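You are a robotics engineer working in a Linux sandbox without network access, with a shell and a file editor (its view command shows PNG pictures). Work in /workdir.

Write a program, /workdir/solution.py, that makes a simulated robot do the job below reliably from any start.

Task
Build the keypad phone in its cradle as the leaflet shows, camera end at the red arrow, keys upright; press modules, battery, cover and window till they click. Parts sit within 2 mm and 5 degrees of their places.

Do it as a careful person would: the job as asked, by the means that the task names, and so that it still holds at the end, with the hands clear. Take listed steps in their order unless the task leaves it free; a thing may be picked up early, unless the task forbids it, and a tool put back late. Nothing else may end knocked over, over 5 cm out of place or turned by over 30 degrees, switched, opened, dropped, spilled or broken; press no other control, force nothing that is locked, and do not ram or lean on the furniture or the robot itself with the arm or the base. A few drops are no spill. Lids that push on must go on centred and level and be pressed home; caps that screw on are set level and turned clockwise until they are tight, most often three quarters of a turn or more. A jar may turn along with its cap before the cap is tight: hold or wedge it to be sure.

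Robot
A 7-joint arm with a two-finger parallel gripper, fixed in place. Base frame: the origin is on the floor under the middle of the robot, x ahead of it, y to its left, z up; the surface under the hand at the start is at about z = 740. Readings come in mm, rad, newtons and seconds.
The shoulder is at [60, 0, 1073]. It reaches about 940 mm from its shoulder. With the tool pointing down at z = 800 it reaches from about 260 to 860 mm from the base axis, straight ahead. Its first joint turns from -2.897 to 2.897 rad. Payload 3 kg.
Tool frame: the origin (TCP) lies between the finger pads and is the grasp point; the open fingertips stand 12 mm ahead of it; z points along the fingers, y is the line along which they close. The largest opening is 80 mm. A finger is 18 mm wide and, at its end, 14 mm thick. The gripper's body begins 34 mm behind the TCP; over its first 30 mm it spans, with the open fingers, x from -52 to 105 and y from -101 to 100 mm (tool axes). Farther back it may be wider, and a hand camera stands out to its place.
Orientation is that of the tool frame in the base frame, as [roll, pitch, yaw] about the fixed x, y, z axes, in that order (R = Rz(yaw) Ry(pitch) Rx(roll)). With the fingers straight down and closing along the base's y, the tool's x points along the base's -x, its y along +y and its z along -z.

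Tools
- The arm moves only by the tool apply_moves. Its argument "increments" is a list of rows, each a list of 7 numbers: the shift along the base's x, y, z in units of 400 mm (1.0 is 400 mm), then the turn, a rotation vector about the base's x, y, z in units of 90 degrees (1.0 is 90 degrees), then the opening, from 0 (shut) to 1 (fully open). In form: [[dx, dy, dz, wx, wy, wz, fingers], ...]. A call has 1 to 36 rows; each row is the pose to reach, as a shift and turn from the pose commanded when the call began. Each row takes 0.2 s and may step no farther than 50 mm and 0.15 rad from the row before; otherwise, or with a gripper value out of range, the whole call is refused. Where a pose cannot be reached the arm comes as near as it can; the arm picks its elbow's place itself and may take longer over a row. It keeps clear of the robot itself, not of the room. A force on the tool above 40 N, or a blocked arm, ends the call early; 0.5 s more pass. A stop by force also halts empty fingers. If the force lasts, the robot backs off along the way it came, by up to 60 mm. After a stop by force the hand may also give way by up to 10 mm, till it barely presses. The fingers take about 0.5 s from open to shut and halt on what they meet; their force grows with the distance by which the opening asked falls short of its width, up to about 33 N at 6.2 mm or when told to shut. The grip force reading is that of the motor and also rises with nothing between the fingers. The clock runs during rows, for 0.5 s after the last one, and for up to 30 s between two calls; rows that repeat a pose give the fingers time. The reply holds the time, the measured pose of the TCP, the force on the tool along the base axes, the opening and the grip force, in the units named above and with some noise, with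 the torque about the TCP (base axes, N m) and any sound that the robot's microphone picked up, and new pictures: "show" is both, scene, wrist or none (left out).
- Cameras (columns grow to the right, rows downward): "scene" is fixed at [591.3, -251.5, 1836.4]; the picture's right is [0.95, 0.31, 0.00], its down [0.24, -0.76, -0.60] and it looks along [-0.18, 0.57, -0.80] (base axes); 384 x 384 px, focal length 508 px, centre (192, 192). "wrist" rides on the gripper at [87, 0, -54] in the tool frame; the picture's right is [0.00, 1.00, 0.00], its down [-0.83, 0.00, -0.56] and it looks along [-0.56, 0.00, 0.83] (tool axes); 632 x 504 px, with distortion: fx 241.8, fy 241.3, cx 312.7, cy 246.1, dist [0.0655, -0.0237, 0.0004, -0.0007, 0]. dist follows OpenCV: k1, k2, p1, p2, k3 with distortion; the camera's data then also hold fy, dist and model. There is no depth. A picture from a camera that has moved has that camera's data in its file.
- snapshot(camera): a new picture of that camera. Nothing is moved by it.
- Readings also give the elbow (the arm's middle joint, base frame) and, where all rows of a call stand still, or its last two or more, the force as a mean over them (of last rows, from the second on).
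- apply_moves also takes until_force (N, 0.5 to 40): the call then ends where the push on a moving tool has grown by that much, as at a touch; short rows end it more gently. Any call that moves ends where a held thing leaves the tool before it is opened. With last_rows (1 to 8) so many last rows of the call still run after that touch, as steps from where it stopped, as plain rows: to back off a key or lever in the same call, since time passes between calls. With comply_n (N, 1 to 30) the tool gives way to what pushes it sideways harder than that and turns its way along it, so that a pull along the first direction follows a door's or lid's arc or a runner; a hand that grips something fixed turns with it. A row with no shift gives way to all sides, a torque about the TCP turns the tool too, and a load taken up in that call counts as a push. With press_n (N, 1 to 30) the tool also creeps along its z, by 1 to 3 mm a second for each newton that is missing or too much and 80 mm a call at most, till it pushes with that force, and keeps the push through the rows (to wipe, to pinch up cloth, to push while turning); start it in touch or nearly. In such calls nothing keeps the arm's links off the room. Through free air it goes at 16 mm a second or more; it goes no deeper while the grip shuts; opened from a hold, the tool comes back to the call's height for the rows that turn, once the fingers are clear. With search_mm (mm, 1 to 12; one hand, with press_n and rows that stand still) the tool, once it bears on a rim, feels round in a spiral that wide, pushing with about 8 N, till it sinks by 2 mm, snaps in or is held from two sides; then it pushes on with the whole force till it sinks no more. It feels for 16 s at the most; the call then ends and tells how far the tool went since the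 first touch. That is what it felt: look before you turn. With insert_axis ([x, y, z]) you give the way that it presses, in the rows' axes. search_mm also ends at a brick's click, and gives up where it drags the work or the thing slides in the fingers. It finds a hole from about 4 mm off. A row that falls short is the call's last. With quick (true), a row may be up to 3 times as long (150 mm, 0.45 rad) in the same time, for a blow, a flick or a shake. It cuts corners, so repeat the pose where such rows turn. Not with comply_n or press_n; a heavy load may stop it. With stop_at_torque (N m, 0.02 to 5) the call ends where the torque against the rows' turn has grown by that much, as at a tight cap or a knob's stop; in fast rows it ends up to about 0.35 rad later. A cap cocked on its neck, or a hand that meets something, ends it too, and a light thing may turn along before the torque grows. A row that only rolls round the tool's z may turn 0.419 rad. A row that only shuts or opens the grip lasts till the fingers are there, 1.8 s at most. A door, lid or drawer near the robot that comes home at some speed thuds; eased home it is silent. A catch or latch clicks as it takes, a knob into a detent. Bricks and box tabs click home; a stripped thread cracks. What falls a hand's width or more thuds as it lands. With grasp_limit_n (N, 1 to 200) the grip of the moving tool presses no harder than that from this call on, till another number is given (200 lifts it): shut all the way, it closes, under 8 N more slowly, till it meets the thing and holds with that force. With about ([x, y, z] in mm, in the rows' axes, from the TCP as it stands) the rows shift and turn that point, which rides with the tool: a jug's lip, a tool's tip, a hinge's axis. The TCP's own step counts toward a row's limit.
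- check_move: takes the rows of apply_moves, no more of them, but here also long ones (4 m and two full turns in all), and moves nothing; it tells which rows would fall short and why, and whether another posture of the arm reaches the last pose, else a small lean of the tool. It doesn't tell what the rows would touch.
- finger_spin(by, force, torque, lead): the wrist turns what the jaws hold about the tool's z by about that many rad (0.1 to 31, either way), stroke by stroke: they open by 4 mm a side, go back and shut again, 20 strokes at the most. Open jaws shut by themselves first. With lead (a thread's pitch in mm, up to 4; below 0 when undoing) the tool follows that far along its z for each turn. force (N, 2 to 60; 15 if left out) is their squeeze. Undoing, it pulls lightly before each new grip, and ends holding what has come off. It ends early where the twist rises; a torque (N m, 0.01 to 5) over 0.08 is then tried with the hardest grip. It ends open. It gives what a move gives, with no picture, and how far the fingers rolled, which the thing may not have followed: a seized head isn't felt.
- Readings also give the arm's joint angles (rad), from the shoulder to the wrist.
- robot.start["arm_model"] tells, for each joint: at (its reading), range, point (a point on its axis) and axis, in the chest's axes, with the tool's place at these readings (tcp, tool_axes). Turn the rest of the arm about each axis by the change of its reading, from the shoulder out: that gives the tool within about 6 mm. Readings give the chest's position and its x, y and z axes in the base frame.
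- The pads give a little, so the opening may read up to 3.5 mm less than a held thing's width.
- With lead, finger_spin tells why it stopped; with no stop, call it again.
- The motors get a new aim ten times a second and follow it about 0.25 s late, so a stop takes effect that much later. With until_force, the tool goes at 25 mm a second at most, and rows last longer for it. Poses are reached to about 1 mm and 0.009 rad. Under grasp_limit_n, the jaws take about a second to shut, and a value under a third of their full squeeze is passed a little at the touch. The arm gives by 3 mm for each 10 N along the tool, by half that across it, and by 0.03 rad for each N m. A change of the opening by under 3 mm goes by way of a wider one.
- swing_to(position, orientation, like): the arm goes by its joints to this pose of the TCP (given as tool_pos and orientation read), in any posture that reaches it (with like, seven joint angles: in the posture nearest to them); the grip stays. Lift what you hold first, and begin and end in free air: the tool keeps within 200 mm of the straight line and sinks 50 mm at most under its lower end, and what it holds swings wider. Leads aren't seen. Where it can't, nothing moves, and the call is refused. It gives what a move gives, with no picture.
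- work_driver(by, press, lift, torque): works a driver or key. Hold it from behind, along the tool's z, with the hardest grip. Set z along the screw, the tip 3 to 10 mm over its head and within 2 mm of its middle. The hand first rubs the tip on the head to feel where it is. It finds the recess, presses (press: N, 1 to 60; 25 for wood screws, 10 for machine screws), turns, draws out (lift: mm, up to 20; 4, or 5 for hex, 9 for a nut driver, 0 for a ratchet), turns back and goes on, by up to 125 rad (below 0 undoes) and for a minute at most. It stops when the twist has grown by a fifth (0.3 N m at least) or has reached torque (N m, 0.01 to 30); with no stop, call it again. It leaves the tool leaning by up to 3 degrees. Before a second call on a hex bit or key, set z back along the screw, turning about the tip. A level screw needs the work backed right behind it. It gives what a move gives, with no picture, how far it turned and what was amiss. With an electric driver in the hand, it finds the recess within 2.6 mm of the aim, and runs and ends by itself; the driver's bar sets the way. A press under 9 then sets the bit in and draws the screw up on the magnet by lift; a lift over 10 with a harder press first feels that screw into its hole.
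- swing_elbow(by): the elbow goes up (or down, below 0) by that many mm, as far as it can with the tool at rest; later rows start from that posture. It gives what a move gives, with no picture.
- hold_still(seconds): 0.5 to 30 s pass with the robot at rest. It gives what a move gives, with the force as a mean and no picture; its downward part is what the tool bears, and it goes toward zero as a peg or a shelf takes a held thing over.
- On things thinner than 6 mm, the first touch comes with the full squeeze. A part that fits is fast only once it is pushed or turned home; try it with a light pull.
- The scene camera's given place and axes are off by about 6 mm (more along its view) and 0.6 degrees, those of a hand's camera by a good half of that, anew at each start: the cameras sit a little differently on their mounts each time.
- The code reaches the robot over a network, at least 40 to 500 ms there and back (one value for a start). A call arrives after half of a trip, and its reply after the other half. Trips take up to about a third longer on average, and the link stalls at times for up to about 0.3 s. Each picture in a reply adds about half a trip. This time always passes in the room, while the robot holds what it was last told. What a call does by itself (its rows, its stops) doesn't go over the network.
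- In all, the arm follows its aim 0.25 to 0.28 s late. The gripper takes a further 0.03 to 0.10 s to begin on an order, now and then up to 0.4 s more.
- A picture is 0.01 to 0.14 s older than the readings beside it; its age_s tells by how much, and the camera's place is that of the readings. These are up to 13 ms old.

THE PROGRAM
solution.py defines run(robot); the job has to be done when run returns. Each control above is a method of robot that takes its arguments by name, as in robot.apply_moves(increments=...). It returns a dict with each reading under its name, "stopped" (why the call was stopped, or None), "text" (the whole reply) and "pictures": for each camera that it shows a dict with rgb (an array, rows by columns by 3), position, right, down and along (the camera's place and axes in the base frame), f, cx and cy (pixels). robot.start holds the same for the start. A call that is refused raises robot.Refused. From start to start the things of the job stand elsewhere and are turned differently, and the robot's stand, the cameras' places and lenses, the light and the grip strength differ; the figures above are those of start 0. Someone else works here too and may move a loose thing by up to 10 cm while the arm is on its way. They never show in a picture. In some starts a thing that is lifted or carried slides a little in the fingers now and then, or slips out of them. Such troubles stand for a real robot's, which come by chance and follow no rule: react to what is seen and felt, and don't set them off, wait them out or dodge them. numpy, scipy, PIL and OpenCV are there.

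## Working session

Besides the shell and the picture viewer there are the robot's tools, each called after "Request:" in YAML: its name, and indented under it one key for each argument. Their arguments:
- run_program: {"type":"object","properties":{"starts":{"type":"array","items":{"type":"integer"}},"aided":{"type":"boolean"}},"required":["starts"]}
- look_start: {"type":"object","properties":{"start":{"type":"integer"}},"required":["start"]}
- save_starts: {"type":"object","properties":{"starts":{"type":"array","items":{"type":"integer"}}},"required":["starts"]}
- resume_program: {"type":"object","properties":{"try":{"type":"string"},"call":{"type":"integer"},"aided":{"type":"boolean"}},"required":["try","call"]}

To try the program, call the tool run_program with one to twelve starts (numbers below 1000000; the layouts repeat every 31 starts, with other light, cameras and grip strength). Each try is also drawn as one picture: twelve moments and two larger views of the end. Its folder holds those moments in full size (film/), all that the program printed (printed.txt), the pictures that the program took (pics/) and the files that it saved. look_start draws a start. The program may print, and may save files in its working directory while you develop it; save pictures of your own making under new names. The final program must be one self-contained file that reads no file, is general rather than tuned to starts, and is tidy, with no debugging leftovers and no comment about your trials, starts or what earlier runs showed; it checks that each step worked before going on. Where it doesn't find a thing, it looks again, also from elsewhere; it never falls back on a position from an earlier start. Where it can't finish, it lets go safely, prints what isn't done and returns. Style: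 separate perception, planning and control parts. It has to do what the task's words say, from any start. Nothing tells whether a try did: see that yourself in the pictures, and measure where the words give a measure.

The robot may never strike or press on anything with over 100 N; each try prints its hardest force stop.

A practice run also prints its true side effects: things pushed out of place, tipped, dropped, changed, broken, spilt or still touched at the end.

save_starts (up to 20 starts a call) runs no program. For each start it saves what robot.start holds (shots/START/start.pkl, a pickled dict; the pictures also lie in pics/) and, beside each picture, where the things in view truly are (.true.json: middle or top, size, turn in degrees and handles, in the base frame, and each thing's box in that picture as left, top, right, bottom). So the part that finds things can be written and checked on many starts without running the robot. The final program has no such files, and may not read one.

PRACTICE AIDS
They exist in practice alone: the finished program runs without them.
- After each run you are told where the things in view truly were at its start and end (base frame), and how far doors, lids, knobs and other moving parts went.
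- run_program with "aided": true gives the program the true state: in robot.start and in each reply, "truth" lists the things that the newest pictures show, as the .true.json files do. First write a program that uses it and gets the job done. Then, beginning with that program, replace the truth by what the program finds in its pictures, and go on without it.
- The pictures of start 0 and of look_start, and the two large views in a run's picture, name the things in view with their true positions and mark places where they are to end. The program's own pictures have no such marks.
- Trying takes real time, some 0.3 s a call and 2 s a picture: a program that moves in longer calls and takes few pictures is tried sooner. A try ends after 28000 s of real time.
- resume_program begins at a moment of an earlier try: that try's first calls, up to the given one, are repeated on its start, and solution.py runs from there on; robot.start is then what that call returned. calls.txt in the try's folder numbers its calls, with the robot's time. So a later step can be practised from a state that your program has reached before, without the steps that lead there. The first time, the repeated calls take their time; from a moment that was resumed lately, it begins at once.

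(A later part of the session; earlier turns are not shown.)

```bash
cd /workdir && ls -la . src dev runs && cat src/a_geometry.py src/b_models.py
```

```text
.:
total 64
drwxr-xr-x  9 agent agent  4096 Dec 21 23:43 .
drwxr-xr-x 22 root  root   4096 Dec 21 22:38 ..
drwxr-xr-x  2 agent agent  4096 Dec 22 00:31 dev
drwxr-xr-x  2 agent agent  4096 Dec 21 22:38 pics
drwxr-xr-x 19 agent agent  4096 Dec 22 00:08 runs
drwxr-xr-x 33 agent agent  4096 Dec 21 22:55 shots
-rw-r--r--  1 agent agent 25655 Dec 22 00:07 solution.py
drwxr-xr-x  2 agent agent  4096 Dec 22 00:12 src
drwxr-xr-x  3 agent agent  4096 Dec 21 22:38 start0
drwxr-xr-x  2 agent agent  4096 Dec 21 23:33 view

dev:
total 160
drwxr-xr-x 2 agent agent  4096 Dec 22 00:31 .
drwxr-xr-x 9 agent agent  4096 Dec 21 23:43 ..
-rw-r--r-- 1 agent agent  2831 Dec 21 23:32 ba.py
-rw-r--r-- 1 agent agent  1960 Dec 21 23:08 base.py
-rw-r--r-- 1 agent agent   278 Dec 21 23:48 cradle10.pkl
-rw-r--r-- 1 agent agent  1572 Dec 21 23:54 debug.py
-rw-r--r-- 1 agent agent  5368 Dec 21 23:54 e1.py
-rw-r--r-- 1 agent agent  1301 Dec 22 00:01 e2.py
-rw-r--r-- 1 agent agent  1582 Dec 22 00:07 e3.py
-rw-r--r-- 1 agent agent   747 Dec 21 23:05 ex1.py
-rw-r--r-- 1 agent agent  1004 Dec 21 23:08 ex2.py
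-rw-r--r-- 1 agent agent  1003 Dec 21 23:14 ex3.py
-rw-r--r-- 1 agent agent  1080 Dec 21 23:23 ex4.py
-rw-r--r-- 1 agent agent  2505 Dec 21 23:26 ex5.py
-rw-r--r-- 1 agent agent  1281 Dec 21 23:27 ex6.py
-rw-r--r-- 1 agent agent  2419 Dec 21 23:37 ex7.py
-rw-r--r-- 1 agent agent 14319 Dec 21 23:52 fits.pkl
-rw-r--r-- 1 agent agent  1791 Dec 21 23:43 lib.py
-rw-r--r-- 1 agent agent   618 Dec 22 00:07 plot.py
-rw-r--r-- 1 agent agent   698 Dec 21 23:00 summ.py
-rw-r--r-- 1 agent agent  1021 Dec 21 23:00 summ2.py
-rw-r--r-- 1 agent agent  1163 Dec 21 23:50 t1.py
-rw-r--r-- 1 agent agent  1318 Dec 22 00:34 t10.py
-rw-r--r-- 1 agent agent  1514 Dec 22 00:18 t11.py
-rw-r--r-- 1 agent agent   988 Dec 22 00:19 t12.py
-rw-r--r-- 1 agent agent   754 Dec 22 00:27 t13.py
-rw-r--r-- 1 agent agent   943 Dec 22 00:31 t14.py
-rw-r--r-- 1 agent agent  2395 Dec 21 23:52 t2.py
-rw-r--r-- 1 agent agent   478 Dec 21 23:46 t3.py
-rw-r--r-- 1 agent agent   870 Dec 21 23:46 t4.py
-rw-r--r-- 1 agent agent   375 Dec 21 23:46 t5.py
-rw-r--r-- 1 agent agent   602 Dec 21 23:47 t6.py
-rw-r--r-- 1 agent agent   513 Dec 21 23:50 t7.py
-rw-r--r-- 1 agent agent   444 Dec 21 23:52 t8.py
-rw-r--r-- 1 agent agent   171 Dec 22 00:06 t9.py
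-rw-r--r-- 1 agent agent  2913 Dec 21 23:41 vis.py

runs:
total 76
drwxr-xr-x 19 agent agent 4096 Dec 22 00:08 .
drwxr-xr-x  9 agent agent 4096 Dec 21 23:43 ..
drwxr-xr-x  3 agent agent 4096 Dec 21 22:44 002_start1
drwxr-xr-x  4 agent agent 4096 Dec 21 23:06 004_start10
drwxr-xr-x  4 agent agent 4096 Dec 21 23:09 005_start10
drwxr-xr-x  4 agent agent 4096 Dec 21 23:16 006_start10
drwxr-xr-x  4 agent agent 4096 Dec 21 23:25 007_start10
drwxr-xr-x  4 agent agent 4096 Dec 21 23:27 008_start10
drwxr-xr-x  4 agent agent 4096 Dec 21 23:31 009_start10
drwxr-xr-x  4 agent agent 4096 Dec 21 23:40 010_start0
drwxr-xr-x  4 agent agent 4096 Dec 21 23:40 010_start10
drwxr-xr-x  4 agent agent 4096 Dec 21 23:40 010_start18
drwxr-xr-x  4 agent agent 4096 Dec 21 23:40 010_start29
drwxr-xr-x  4 agent agent 4096 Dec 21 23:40 010_start4
drwxr-xr-x  4 agent agent 4096 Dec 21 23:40 010_start7
drwxr-xr-x  4 agent agent 4096 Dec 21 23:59 011_start10
drwxr-xr-x  4 agent agent 4096 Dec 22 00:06 012_start10
drwxr-xr-x  4 agent agent 4096 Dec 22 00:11 013_start0
drwxr-xr-x  4 agent agent 4096 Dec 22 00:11 013_start10

src:
total 44
drwxr-xr-x 2 agent agent 4096 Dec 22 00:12 .
drwxr-xr-x 9 agent agent 4096 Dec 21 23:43 ..
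-rw-r--r-- 1 agent agent 2639 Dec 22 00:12 a_geometry.py
-rw-r--r-- 1 agent agent 6940 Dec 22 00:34 b_models.py
-rw-r--r-- 1 agent agent 9813 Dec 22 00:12 c_perception.py
-rw-r--r-- 1 agent agent 5613 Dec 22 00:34 d_search.py
-rw-r--r-- 1 agent agent 3667 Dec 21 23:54 f_arm.py
"""Assembles the keypad phone in its cradle, in the order of the leaflet.

Parts: geometry helpers, shape models, perception, planning, control, and the job itself.
Lengths are in mm, angles in rad; poses are 4 x 4 matrices in the base frame.
"""
from collections import namedtuple
from functools import lru_cache

import cv2
import numpy as np
from scipy.spatial.transform import Rotation

# ======================================================================================
# Geometry
# ======================================================================================

UP = np.array([0.0, 0.0, 1.0])
deg = np.radians


def frame(position=(0, 0, 0), turn=(0, 0, 0)):
    """The pose with this position and this rotation (a vector or a matrix)."""
    turn = np.asarray(turn, float)
    pose = np.eye(4)
    pose[:3, :3] = turn if turn.ndim == 2 else cv2.Rodrigues(turn)[0]
    pose[:3, 3] = position
    return pose


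def level(position, yaw):
    return frame(position, (0, 0, yaw))


def inverse(pose):
    return frame(-pose[:3, :3].T @ pose[:3, 3], pose[:3, :3].T)


def carry(pose, points):
    return np.asarray(points, float) @ pose[:3, :3].T + pose[:3, 3]


def shifted(pose, by):
    return frame(pose[:3, 3] + by, pose[:3, :3])


def raised(pose, by):
    return shifted(pose, by * UP)


def turn_of(matrix):
    return Rotation.from_matrix(matrix[:3, :3]).as_rotvec()


def offset(pose, reference):
    """Shift and turn of a pose from a reference, in the reference's axes."""
    relative = inverse(reference) @ pose
    return np.r_[relative[:3, 3], turn_of(relative)]


def yaw_of(pose):
    return np.arctan2(pose[1, 0], pose[0, 0])


def tilt_of(pose):
    return np.arccos(np.clip(abs(pose[2, 2]), 0, 1))


def wrap(angle):
    return (angle + np.pi) % (2 * np.pi) - np.pi


def heading(angle):
    return np.array([np.cos(angle), np.sin(angle), 0.0])


def bearing(point):
    return np.arctan2(point[1], point[0])


Box = namedtuple("Box", "pose low high")


def box_corners(box):
    return carry(box.pose, [[x, y, z] for x in (box.low[0], box.high[0])
                            for y in (box.low[1], box.high[1]) for z in (box.low[2], box.high[2])])


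def hidden_by(box, eye, points):
    """Which of the points the box hides from the eye."""
    back = inverse(box.pose)
    start = carry(back, eye)
    ray = carry(back, points) - start
    ray = np.where(np.abs(ray) < 1e-9, 1e-9, ray)
    a, b = (np.asarray(box.low) - start) / ray, (np.asarray(box.high) - start) / ray
    enter, leave = np.minimum(a, b).max(-1), np.maximum(a, b).min(-1)
    return (enter < leave) & (enter < 0.998) & (leave > 0)


# ======================================================================================
# Shape models
# ======================================================================================
# A part's frame lies in the middle of its underside, with y towards the phone's camera end.

WHITE, PALE, STEEL = (1.2, 1.2, 1.2), (1.0, 1.0, 1.0), (0.8, 0.8, 0.82)
SHADE, BLACK, CREAM = (0.5, 0.5, 0.5), (0.25, 0.26, 0.28), (1.1, 1.08, 0.95)
RED, GREEN, BLUE = (0.95, 0.2, 0.2), (0.24, 0.49, 0.3), (0.19, 0.26, 0.5)
ORANGE, YELLOW, PINK = (0.92, 0.5, 0.14), (1.05, 0.85, 0.08), (0.8, 0.52, 0.62)

BRIGHT, DARK, ANY = (1, 1, 1), (-1, -1, -1), (0, 0, 0)
REDDER, GREENER, BLUER = (2, -1, -1), (-1, 2, -1), (-1, 0, 1)
WARMER, LESS_RED, LESS_GREEN = (1, 0, -1), (-2, 1, 1), (1, -2, 1)

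# A rounded rectangle seen from above.  z: height of its upper edge; step: how far it stands
# above (+) or lies below (-) what is around it; contrast: how its colour differs from that
# (None: no usable edge); colour: relative to the parts boards' grey (None: see-through);
# sides: which of its sides show as edges.
Face = namedtuple("Face", "x y width length radius z step colour contrast sides", defaults=["xy"])


def outline(face, spacing):
    """Points along the edge of a face, with their outward normals."""
    a, b, r = face.width / 2, face.length / 2, face.radius
    points, normals = [], []
    for nx, ny, half, out in ((1, 0, b, a), (-1, 0, b, a), (0, 1, a, b), (0, -1, a, b)):
        span = half - max(r, 0.7)
        count = int(np.ceil(2 * span / spacing)) if span > 0.2 and "yx"[nx != 0] in face.sides else 0
        for i in range(count):
            along = span * ((2 * i + 1) / count - 1)
            points.append((nx * out + abs(ny) * along, ny * out + abs(nx) * along))
            normals.append((nx, ny))
    arcs = int(r * np.pi / 2 / spacing + 0.5) if r >= 2 else 0
    for i in range(4 * arcs):
        n = heading((i + 0.5) * np.pi / 2 / arcs)[:2]
        points.append(np.sign(n) * (a - r, b - r) + r * n)
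        normals.append(n)
    return np.reshape(points, (-1, 2)) + (face.x, face.y), np.reshape(normals, (-1, 2))


class Shape:
    """What a thing looks like: its faces, and the edge points taken from them."""

    def __init__(self, name, size, faces, symmetry=1, walls=(), surround=(0.85, 0.2), scale=None):
        self.name, self.size, self.faces = name, np.array(size, float), faces
        self.symmetry, self.walls, self.surround = symmetry, walls, surround
        self.scale = scale or float(np.clip(22 / np.sqrt(size[0] * size[1]), 0.3, 0.8))
        spacing = float(np.clip(max(size) / 40, 1.0, 2.5))
        rows = []
        for index, face in enumerate(faces):
            if face.contrast is not None:
                for p, n in zip(*outline(face, spacing)):
                    rows.append([*p, face.z, *n, 0, face.step, *face.contrast, index])
        rows = np.array(rows, float)
        self.points, self.normals, self.steps = rows[:, :3], rows[:, 3:6], rows[:, 6]
        self.contrasts = rows[:, 7:10] / np.maximum(np.linalg.norm(rows[:, 7:10], axis=1), 1e-9)[:, None]
        self.face_of = rows[:, 10].astype(int)
        self.face_z = float(np.median(self.points[:, 2]))

    def box(self, pose, margin=0.0):
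        half = self.size[:2] / 2 + margin
        return Box(pose, (*-half, 0.0), (*half, self.size[2]))


def pocket(y, width, length):
    return Face(0, y, width + 0.55, length + 0.55, 0, 3.0, -1.8, (0.2, 0.2, 0.22), WARMER)


CRADLE = Shape("cradle", (84, 164, 18), [
    Face(0, 0, 84, 164, 4, 12, 12, CREAM, BRIGHT),
    Face(0, 73, 8, 6, 2, 12, 0, RED, None),
    Face(0, 55.5, 42, 4, 0, 12, 0, (1.0, 0.65, 0.6), None)], surround=(0.5, 1.0))
SHELL = Shape("back shell", (56, 124, 8), [
    Face(0, 0, 55.9, 123.9, 7, 8, 8, BLUE, BLUER),
    pocket(49, 12, 12), pocket(29, 26, 15), pocket(11, 15, 8), pocket(-21, 34, 46), pocket(-53, 28, 9)],
    walls=[((26, -62, 0), (28, 62, 8)), ((-28, -62, 0), (-26, 62, 8)),
           ((-28, 60, 0), (28, 62, 8)), ((-28, -62, 0), (28, -60, 8))], surround=(0.55, 0.2))
CAMERA = Shape("camera", (12, 12, 5), [
    Face(0, 0, 12, 12, 0.5, 5, 5, STEEL, ANY),
    Face(0, 0, 8, 8, 0, 5, 0, ORANGE, WARMER)], symmetry=4)
PORT = Shape("charging port", (28, 9, 5), [
    Face(0, 0, 28, 9, 0.5, 5, 5, RED, ANY),
    Face(0, 0, 9, 9, 0, 5, 0, PALE, LESS_RED, "x")], symmetry=2)
SPEAKER = Shape("loudspeaker", (26, 15, 5), [
    Face(0, 0, 26, 15, 2, 5, 5, BLACK, ANY),
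    Face(0, 0, 20.2, 10.7, 3.5, 5.1, 0, (0.72, 0.72, 0.74), BRIGHT)], symmetry=2)
MOTOR = Shape("vibration motor", (15, 8, 5), [
    Face(0, 0, 15, 8, 1, 5, 5, YELLOW, ANY),
    Face(0, 0, 11, 4.4, 1, 5, 0, (0.9, 0.9, 0.9), BLUER)], symmetry=2)
BATTERY = Shape("battery", (34, 46, 5), [
    Face(0, 0, 34, 46, 0.5, 5, 5, WHITE, ANY),
    Face(0, 20, 34, 6, 0, 5, 0, BLACK, DARK),
    *[Face(x, 20.6, 3.3, 4.1, 0, 5, 0, (1.1, 0.8, 0.3), WARMER) for x in (-6, 0, 6)],
    Face(0, -14, 23, 7, 0, 5, 0, (0.75, 0.75, 0.75), None)])
BOARD = Shape("main board", (51, 119, 3.5), [
    Face(0, 0, 50.8, 118.6, 4, 1.5, 1.5, GREEN, None),
    Face(0, -25.4, 49.4, 65.6, 1.5, 3.5, 2, WHITE, BRIGHT),
    Face(0, -25.4, 46.6, 62.8, 0, 3.5, -2, GREEN, DARK),
    Face(0, 28.4, 45.2, 39.2, 1, 3.1, 1.6, STEEL, BRIGHT),
    Face(0, 28.4, 42.8, 36.8, 0, 3.1, -1.6, GREEN, DARK),
    *[Face(x, y, 5, 5, 2.5, 1.7, 0, PALE, LESS_GREEN) for x in (-14, 0, 14) for y in (-2, -17, -28, -39, -50)]])
DISPLAY = Shape("display", (42, 36, 6), [
    Face(0, 0, 42, 36, 0.5, 6, 6, PALE, ANY),
    Face(0, 0, 38, 32, 0, 6, 0, BLACK, DARK)], symmetry=2)
EARPIECE = Shape("earpiece", (16, 6, 5), [
    Face(0, 0, 16, 6, 1, 5, 5, (1.0, 0.42, 0.14), ANY),
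    Face(0, 0, 10.9, 2.8, 1, 5.1, 0, BLACK, BLUER)], symmetry=2)
CALL_KEYS = Shape("call keypad", (46, 16, 9), [
    Face(0, 0, 44, 16, 1, 8, 8, BLACK, None),
    Face(-14, 0, 13, 13.8, 2, 9, 0, (0.3, 0.75, 0.38), GREENER),
    Face(0, 0, 13, 13.8, 2, 9, 0, (0.9, 0.9, 0.92), BRIGHT),
    Face(14, 0, 13, 13.8, 2, 9, 0, RED, REDDER)])
NUMBER_KEYS = Shape("number keypad", (46, 45, 9), [
    Face(0, 0, 42, 44, 1, 8, 8, BLACK, None),
    *[face for x in (-14, 0, 14) for y in (-16.5, -5.5, 5.5, 16.5)
      for face in (Face(x, y, 12.9, 9.8, 2, 9, 0, (1.1, 1.1, 1.1), BRIGHT), Face(x, y, 3.5, 5.5, 1, 9, 0, (0.7, 0.7, 0.7), None))]],
    symmetry=2, scale=0.8)
COVER = Shape("front cover", (56, 124, 8.4), [
    Face(0, 0, 56, 124, 7, 8.4, 8.4, (0.9, 0.92, 0.98), ANY),
    Face(0, 28.5, 38.6, 32.8, 0, 8.4, -1.5, SHADE, DARK),
    Face(0, 28.5, 31, 25, 0, 0, 0, None, None),
    Face(0, -25.2, 43.2, 62.5, 0, 8.4, -1.5, SHADE, DARK),
    Face(0, -25.2, 36, 55, 0, 0, 0, None, None),
    Face(0, 53.5, 12, 2.4, 1, 8.4, 0, BLACK, DARK)], surround=(0.72, 0.3), scale=0.4)
WINDOW = Shape("screen window", (44, 38, 2), [
    Face(0, 0, 44, 38, 1, 2, 2, (0.18, 0.19, 0.2), DARK),
    Face(0, 0, 38.1, 32.2, 0, 2, 0, None, BRIGHT)], symmetry=2, surround=(0.8, 0.7))
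```

```bash
cd /workdir && cat src/c_perception.py src/d_search.py
```

```text
# ======================================================================================
# Perception
# ======================================================================================

# Where the hand camera is said to sit in the tool frame; its true seat is calibrated at each start.
CAMERA_SEAT = frame((86.6, 0, -53.65), [[0, -0.82688, -0.56238], [1, 0, 0], [0, -0.56238, 0.82688]])
TIP = 12.0                  # the fingertips stand this far ahead of the TCP
FINGER_WIDTH, FINGER_THICKNESS = 18.0, 14.0


def finger_boxes(tool, gap, margin=0.0):
    """The two fingertips and the shanks behind them."""
    boxes = []
    for side in (0, np.pi):
        pose = tool @ level((0, 0, 0), side)
        half, inner = FINGER_WIDTH / 2 + margin, gap / 2
        boxes.append(Box(pose, (-half, inner - margin, -7), (half, inner + FINGER_THICKNESS + margin, TIP + margin)))
        boxes.append(Box(pose, (-half - 2, inner + 5, -22), (half + 2, inner + 25, -5)))
        boxes.append(Box(pose, (-half - 3, inner + 12, -40), (half + 3, inner + 29, -22)))
    return boxes


class Mount:
    """How the hand camera sits off its given place, and the colour of the light."""

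    def __init__(self):
        self.error = np.eye(4)
        self.tint = np.ones(3)


class View:
    """A picture of the hand camera with all that is needed to project into it."""

    def __init__(self, picture, gap, mount):
        self.rgb, self.gap, self.mount = picture["rgb"], gap, mount
        self.fine = self.rgb.astype(np.uint16) * 256
        self.white = float(np.percentile(self.rgb[:320:4, ::4, 1], 75))
        axes = np.column_stack([picture[k] for k in ("right", "down", "along")])
        self.given = frame(picture["position"], Rotation.from_matrix(axes).as_matrix())
        self.tool = self.given @ inverse(CAMERA_SEAT)
        self.focal = np.array([picture["f"], picture.get("fy", picture["f"])])
        self.centre = np.array([picture["cx"], picture["cy"]])
        self.distortion = picture.get("dist", np.zeros(5))
        self.blockers = finger_boxes(self.tool, gap, 0.7) + [Box(self.tool, (-55, -105, -64), (45, 105, -35))]

    @property
    def camera(self):
        return self.given @ self.mount.error

    def project(self, points):
        p = carry(inverse(self.camera), points)
        depth = np.maximum(p[..., 2], 1e-3)
        x, y = np.clip(p[..., 0] / depth, -1.6, 1.6), np.clip(p[..., 1] / depth, -1.3, 1.3)
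        k1, k2, p1, p2, k3 = self.distortion
        r2 = x * x + y * y
        k = 1 + r2 * (k1 + r2 * (k2 + r2 * k3))
        bent = np.stack([x * k + 2 * p1 * x * y + p2 * (r2 + 2 * x * x),
                         y * k + p1 * (r2 + 2 * y * y) + 2 * p2 * x * y], -1)
        return bent * self.focal + self.centre

    def sees(self, points, blockers=()):
        pixels = self.project(points)
        rows, columns = self.rgb.shape[:2]
        seen = ((pixels > 3) & (pixels < (columns - 4, rows - 45))).all(-1)
        eye = self.camera[:3, 3]
        for box in [*self.blockers, *blockers]:
            seen &= ~hidden_by(box, eye, points)
        return seen

    def sample(self, pixels, blur=0.0):
        """White-balanced colours at these pixels (an array of rows by columns by 2)."""
        pixels = pixels.astype(np.float32)
        image = cv2.GaussianBlur(self.fine, (0, 0), min(blur, 6)) if blur > 0.4 else self.fine
        colours = cv2.remap(image, pixels[..., 0], pixels[..., 1], cv2.INTER_CUBIC)
        return colours / (256 * self.mount.tint).astype(np.float32)


# A thing whose pose is being fitted.  prior and spread: where it is expected, and how surely
# (shifts and turns in its own axes).
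class Body:
    def __init__(self, shape, pose, spread, prior=None):
        self.shape, self.pose = shape, pose
        self.prior = pose if prior is None else prior
        self.spread = np.array(spread, float)
        self.match = 0.0


LYING = (10, 10, 6, 0.02, 0.02, 0.3)
LOOSE = (10, 10, 6, 0.15, 0.15, 0.3)
Edges = namedtuple("Edges", "index points across target weight expected")


def find_edges(view, body, reach, blockers=()):
    """Looks up to `reach` pixels to either side of each of the body's visible edge points."""
    shape, pose = body.shape, body.pose
    eye = carry(inverse(pose), view.camera[:3, 3])
    wall_seen = np.sum((eye - shape.points) * shape.normals, 1) * shape.steps > 0
    foot = shape.points - np.abs(shape.steps)[:, None] * UP - 0.2 * (shape.steps < 0)[:, None] * shape.normals
    tangent = np.cross(UP, shape.normals)
    top_px = view.project(carry(pose, shape.points))
    along = view.project(carry(pose, shape.points + 0.1 * tangent)) - top_px
    along /= np.maximum(np.linalg.norm(along, axis=1), 1e-9)[:, None]
    across = np.c_[along[:, 1], -along[:, 0]]
    outward = view.project(carry(pose, shape.points + 0.1 * shape.normals)) - top_px
    across *= np.sign(np.sum(across * outward, 1))[:, None]
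    wall_px = np.abs(np.sum((view.project(carry(pose, foot)) - top_px) * across, 1))

    # A coloured wall ends at its foot; a grey one gives two edges, of use only where they coincide.
    by_hue = (np.abs(shape.contrasts.sum(1)) < 0.1) & shape.contrasts.any(1)
    points = np.where((wall_seen & by_hue)[:, None], foot, shape.points)
    slim = wall_seen & ~by_hue & (wall_px < 0.8)
    points = np.where(slim[:, None], (foot + shape.points) / 2, points)
    usable = ~wall_seen | by_hue | slim
    just_outside = points + 0.3 * (shape.steps > 0)[:, None] * shape.normals
    usable &= view.sees(carry(pose, just_outside), [*blockers, *(Box(pose, *wall) for wall in shape.walls)])
    index = np.flatnonzero(usable)
    points, across, along = points[index], across[index], along[index]
    if not len(index):
        return Edges(index, points, across, np.zeros(0), np.zeros(0), 0)

    pixels = view.project(carry(pose, points))
    steps = np.arange(-reach - 1, reach + 1.01, 0.25)
    line = pixels[:, None] + steps[None, :, None] * across[:, None]
    profile = view.sample(np.concatenate([line - along[:, None], line, line + along[:, None]]))
    profile = profile.reshape(3, len(index), -1, 3).mean(0)
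    fall = (profile[:, :-6] - profile[:, 6:]) / (profile.mean((1, 2))[:, None, None] + 40)
    contrasts = shape.contrasts[index]
    response = np.where(contrasts.any(1)[:, None], np.einsum("nsc,nc->ns", fall, contrasts),
                        np.linalg.norm(fall, axis=2))
    middle, places = response[:, 1:-1], steps[4:-4]
    peaks = (middle >= response[:, :-2]) & (middle > response[:, 2:]) & (middle > 0.035)
    rating = np.where(peaks, middle * np.exp(-0.5 * (places / (0.6 * reach)) ** 2), 0)
    best, rows = rating.argmax(1), np.arange(len(index))
    before, peak, after = (response[rows, best + k] for k in range(3))
    place = places[best] + 0.125 * (before - after) / np.minimum(before - 2 * peak + after, -1e-9)
    weight = np.where(peaks[rows, best], np.minimum(peak / 0.2, 1), 0)
    target = np.sum(pixels * across, 1) + np.where(weight > 0, place, 0)
    return Edges(index, points, across, target, weight, len(index))


def edge_errors(view, body, edges):
    """Distances in pixels from the model's edges to those found, and how they change with each point's place."""
    world = carry(body.pose, edges.points)
    moved = view.project(world[None] + 0.01 * np.vstack([np.zeros(3), np.eye(3)])[:, None])
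    values = np.sum(moved * edges.across, 2)
    return values[0] - edges.target, (values[1:] - values[0]).T / 0.01, world


def fit(bodies, views, reaches=(5, 3, 2, 1.5), blockers=(), calibrate=False):
    """Moves the bodies (and, to calibrate, the camera on its mount) till their edges lie on those in the views."""
    mount, size = views[0].mount, 6 * len(bodies) + 6
    mount_spread = np.array([6, 6, 10, 0.012, 0.012, 0.012]) if calibrate else np.full(6, 1e-9)
    for reach in reaches:
        found = [(i, view, find_edges(view, body, reach, blockers)) for i, body in enumerate(bodies) for view in views]
        found = [item for item in found if item[2].expected]
        for _ in range(3):
            normal, gradient = np.zeros((size, size)), np.zeros(size)
            for i, view, edges in found:
                body, camera = bodies[i], view.camera
                error, slope, world = edge_errors(view, body, edges)
                jacobian = np.hstack([
                    slope @ body.pose[:3, :3], np.cross(world - body.pose[:3, 3], slope) @ body.pose[:3, :3],
                    -slope @ camera[:3, :3], -np.cross(world - camera[:3, 3], slope) @ camera[:3, :3]])
                weight = edges.weight / (1 + (error / (0.25 * reach)) ** 2) / 0.7 ** 2
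                slots = np.r_[6 * i:6 * i + 6, size - 6:size]
                normal[np.ix_(slots, slots)] += jacobian.T @ (weight[:, None] * jacobian)
                gradient[slots] += jacobian.T @ (weight * error)
            spread = np.concatenate([body.spread for body in bodies] + [mount_spread])
            drift = np.concatenate([offset(body.pose, body.prior) for body in bodies]
                                   + [offset(mount.error, np.eye(4)) * calibrate])
            step = -np.linalg.solve(normal + np.diag(spread ** -2.0), gradient + drift / spread ** 2)
            for i, body in enumerate(bodies):
                body.pose = body.pose @ frame(step[6 * i:6 * i + 3], step[6 * i + 3:6 * i + 6])
            if calibrate:
                mount.error = mount.error @ frame(step[-6:-3], step[-3:])
    for i, body in enumerate(bodies):
        mine = [(view, edges) for k, view, edges in found if k == i]
        hits = sum(np.sum((np.abs(edge_errors(view, body, edges)[0]) < 0.7) & (edges.weight > 0))
                   for view, edges in mine)
        body.match = hits / max(sum(edges.expected for _, edges in mine), 0.15 * len(body.shape.points))
    return bodies


def grid_points(pose, half_width, half_length, scale):
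    """A raster of points in the pose's xy plane, `scale` to the mm; columns run along x and rows along y."""
    x, y = (np.arange(-int(half * scale), int(half * scale) + 1) / scale for half in (half_width, half_length))
    return pose[:3, 3] + x[None, :, None] * pose[:3, 0] + y[:, None, None] * pose[:3, 1]


def tones(colours, dark):
    """Brightness and two hues, on a log scale so that the strength of the light only shifts the first."""
    r, g, b = np.moveaxis(np.log(np.maximum(colours, 0) + dark), -1, 0)
    return np.array([(r + g + b) / 3, 0.9 * (r - b), 1.2 * (g - (r + b) / 2)], np.float32)


def top_view(view, points, scale):
    """The tones that a view shows on a raster of points, and which of the points it sees."""
    distance = np.linalg.norm(points[len(points) // 2, points.shape[1] // 2] - view.camera[:3, 3])
    colours = view.sample(view.project(points), blur=0.6 * view.focal[0] / distance / scale)
    seen = view.sees(points[::3, ::3]).repeat(3, 0).repeat(3, 1)[:len(points), :points.shape[1]]
    return tones(colours, 0.07 * view.white), seen


@lru_cache(maxsize=100)
def painting(shape, scale):
    """The shape's colours from above, and how much brightness and hue count at each point."""
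    half = shape.size[:2] / 2 + max(3.0, 1.5 / scale)
    points = grid_points(np.eye(4), *(half + 1 / scale), 4 * scale)[..., :2]
    layers = np.zeros((*points.shape[:2], 5), np.float32)
    layers[..., :3], layers[..., 3] = shape.surround[0], shape.surround[1] * (np.abs(points) < half).all(-1)
    for face in shape.faces:
        beyond = np.abs(points - (face.x, face.y)) - (face.width / 2, face.length / 2) + face.radius
        inside = np.linalg.norm(np.maximum(beyond, 0), axis=-1) <= face.radius
        layers[inside] = (*face.colour, 1, 1) if face.colour else (0.9, 0.9, 0.9, 0.2, 0)
    return cv2.GaussianBlur(layers, (0, 0), 3)


def template(shape, yaw, scale):
    """The painting turned by yaw: its tones, and the weights of brightness and hue."""
    layers, turn = painting(shape, scale), level((0, 0, 0), yaw)[:2, :2]
    middle = (np.array(layers.shape[1::-1]) - 1) / 2
    half = (np.abs(turn) @ middle / 4).astype(int)
    layers = cv2.warpAffine(layers, np.c_[turn / 4, half - turn @ middle / 4], tuple((2 * half + 1).tolist()))
    look, light, hue = tones(layers[..., :3], 0.1), layers[..., 3].copy(), layers[..., 4].copy()
    look[0] -= np.average(look[0], weights=light)
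    return look, light, hue


def slide(image, kernel):
    sums = cv2.matchTemplate(image, kernel, cv2.TM_CCORR)
    return np.pad(sums, [(n // 2, n // 2) for n in kernel.shape])


def search(view, shape, centre, radius, yaws=None, scale=None, count=3):
    """The best places for a level shape within the radius of the centre, as (score, pose).

    The score is 1 for a perfect likeness and 0 where bare ground explains the picture as well."""
    scale = scale or shape.scale
    if yaws is None:
        steps = int(np.clip(max(shape.size) * scale, 16, 48)) // 4 * 4
        yaws = np.arange(steps // shape.symmetry) * 2 * np.pi / steps
    reach = radius + np.hypot(*shape.size[:2]) / 2 + 5 / scale + 5
    points = grid_points(frame(centre + shape.face_z * UP), reach, reach, scale)
    (bright, *hues), seen = top_view(view, points, scale)
    if not seen.any():
        return []
    bright = np.where(seen, bright - np.median(bright[seen]), np.float32(0))
    window = int(min(2.5 * max(shape.size) * scale, 100)) * 2 // 2 | 1
    ground = [cv2.medianBlur(np.clip(128 + 100 * h, 0, 255).astype(np.uint8), window) / np.float32(100) - 1.28 for h in hues]
    vivid, distinct = sum(h * h for h in hues), sum((h - g) ** 2 for h, g in zip(hues, ground))
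    best, turned = np.zeros(seen.shape, np.float32), np.zeros(seen.shape)
    for yaw in yaws:
        look, light, hue = template(shape, yaw, scale)
        own = np.sum(light * look[0] ** 2) + np.sum(hue * look[1:] ** 2)
        spread = slide(bright * bright, light) - slide(bright, light) ** 2 / light.sum() + slide(distinct, np.minimum(light - hue, 0.2))
        shared = slide(bright, light * look[0]) + sum(slide(h, hue * t) for h, t in zip(hues, look[1:]))
        off_ground = own + sum(g * (g * hue.sum() - 2 * np.sum(hue * t)) for g, t in zip(ground, look[1:]))
        coloured = slide(vivid, hue) + own
        score = 1 - (spread + coloured - 2 * shared) / (spread + np.minimum(coloured, slide(distinct, hue) + off_ground))
        turned[score > best] = yaw
        best = np.maximum(best, score)
    best[~seen | (np.linalg.norm(points[..., :2] - centre[:2], axis=-1) > radius)] = 0
    found = []
    while len(found) < count and best.max() > 0:
        cell = np.unravel_index(best.argmax(), best.shape)
        found.append((float(best[cell]), level(points[cell] - shape.face_z * UP, turned[cell])))
        best[np.linalg.norm(points - points[cell], axis=-1) < max(shape.size) / 2] = 0
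    return found


def candidates(view, shape, centre, radius, spread, count=3):
    """Places where the view may show the shape, each fitted to the edges there and rated from 0 to 1."""
    bodies = []
    for _, pose in search(view, shape, centre, radius, count=count):
        yaws = yaw_of(pose) + np.linspace(-1, 1, 5) * min(0.2, 3 / shape.scale / max(shape.size))
        for score, pose in search(view, shape, pose[:3, 3], 2 / shape.scale, yaws, 1.6 * shape.scale, count=1):
            body, = fit([Body(shape, pose, spread)], [view], (3, 2, 1.5))
            body.rating = np.sqrt(score * body.match)
            bodies.append(body)
    return bodies
```

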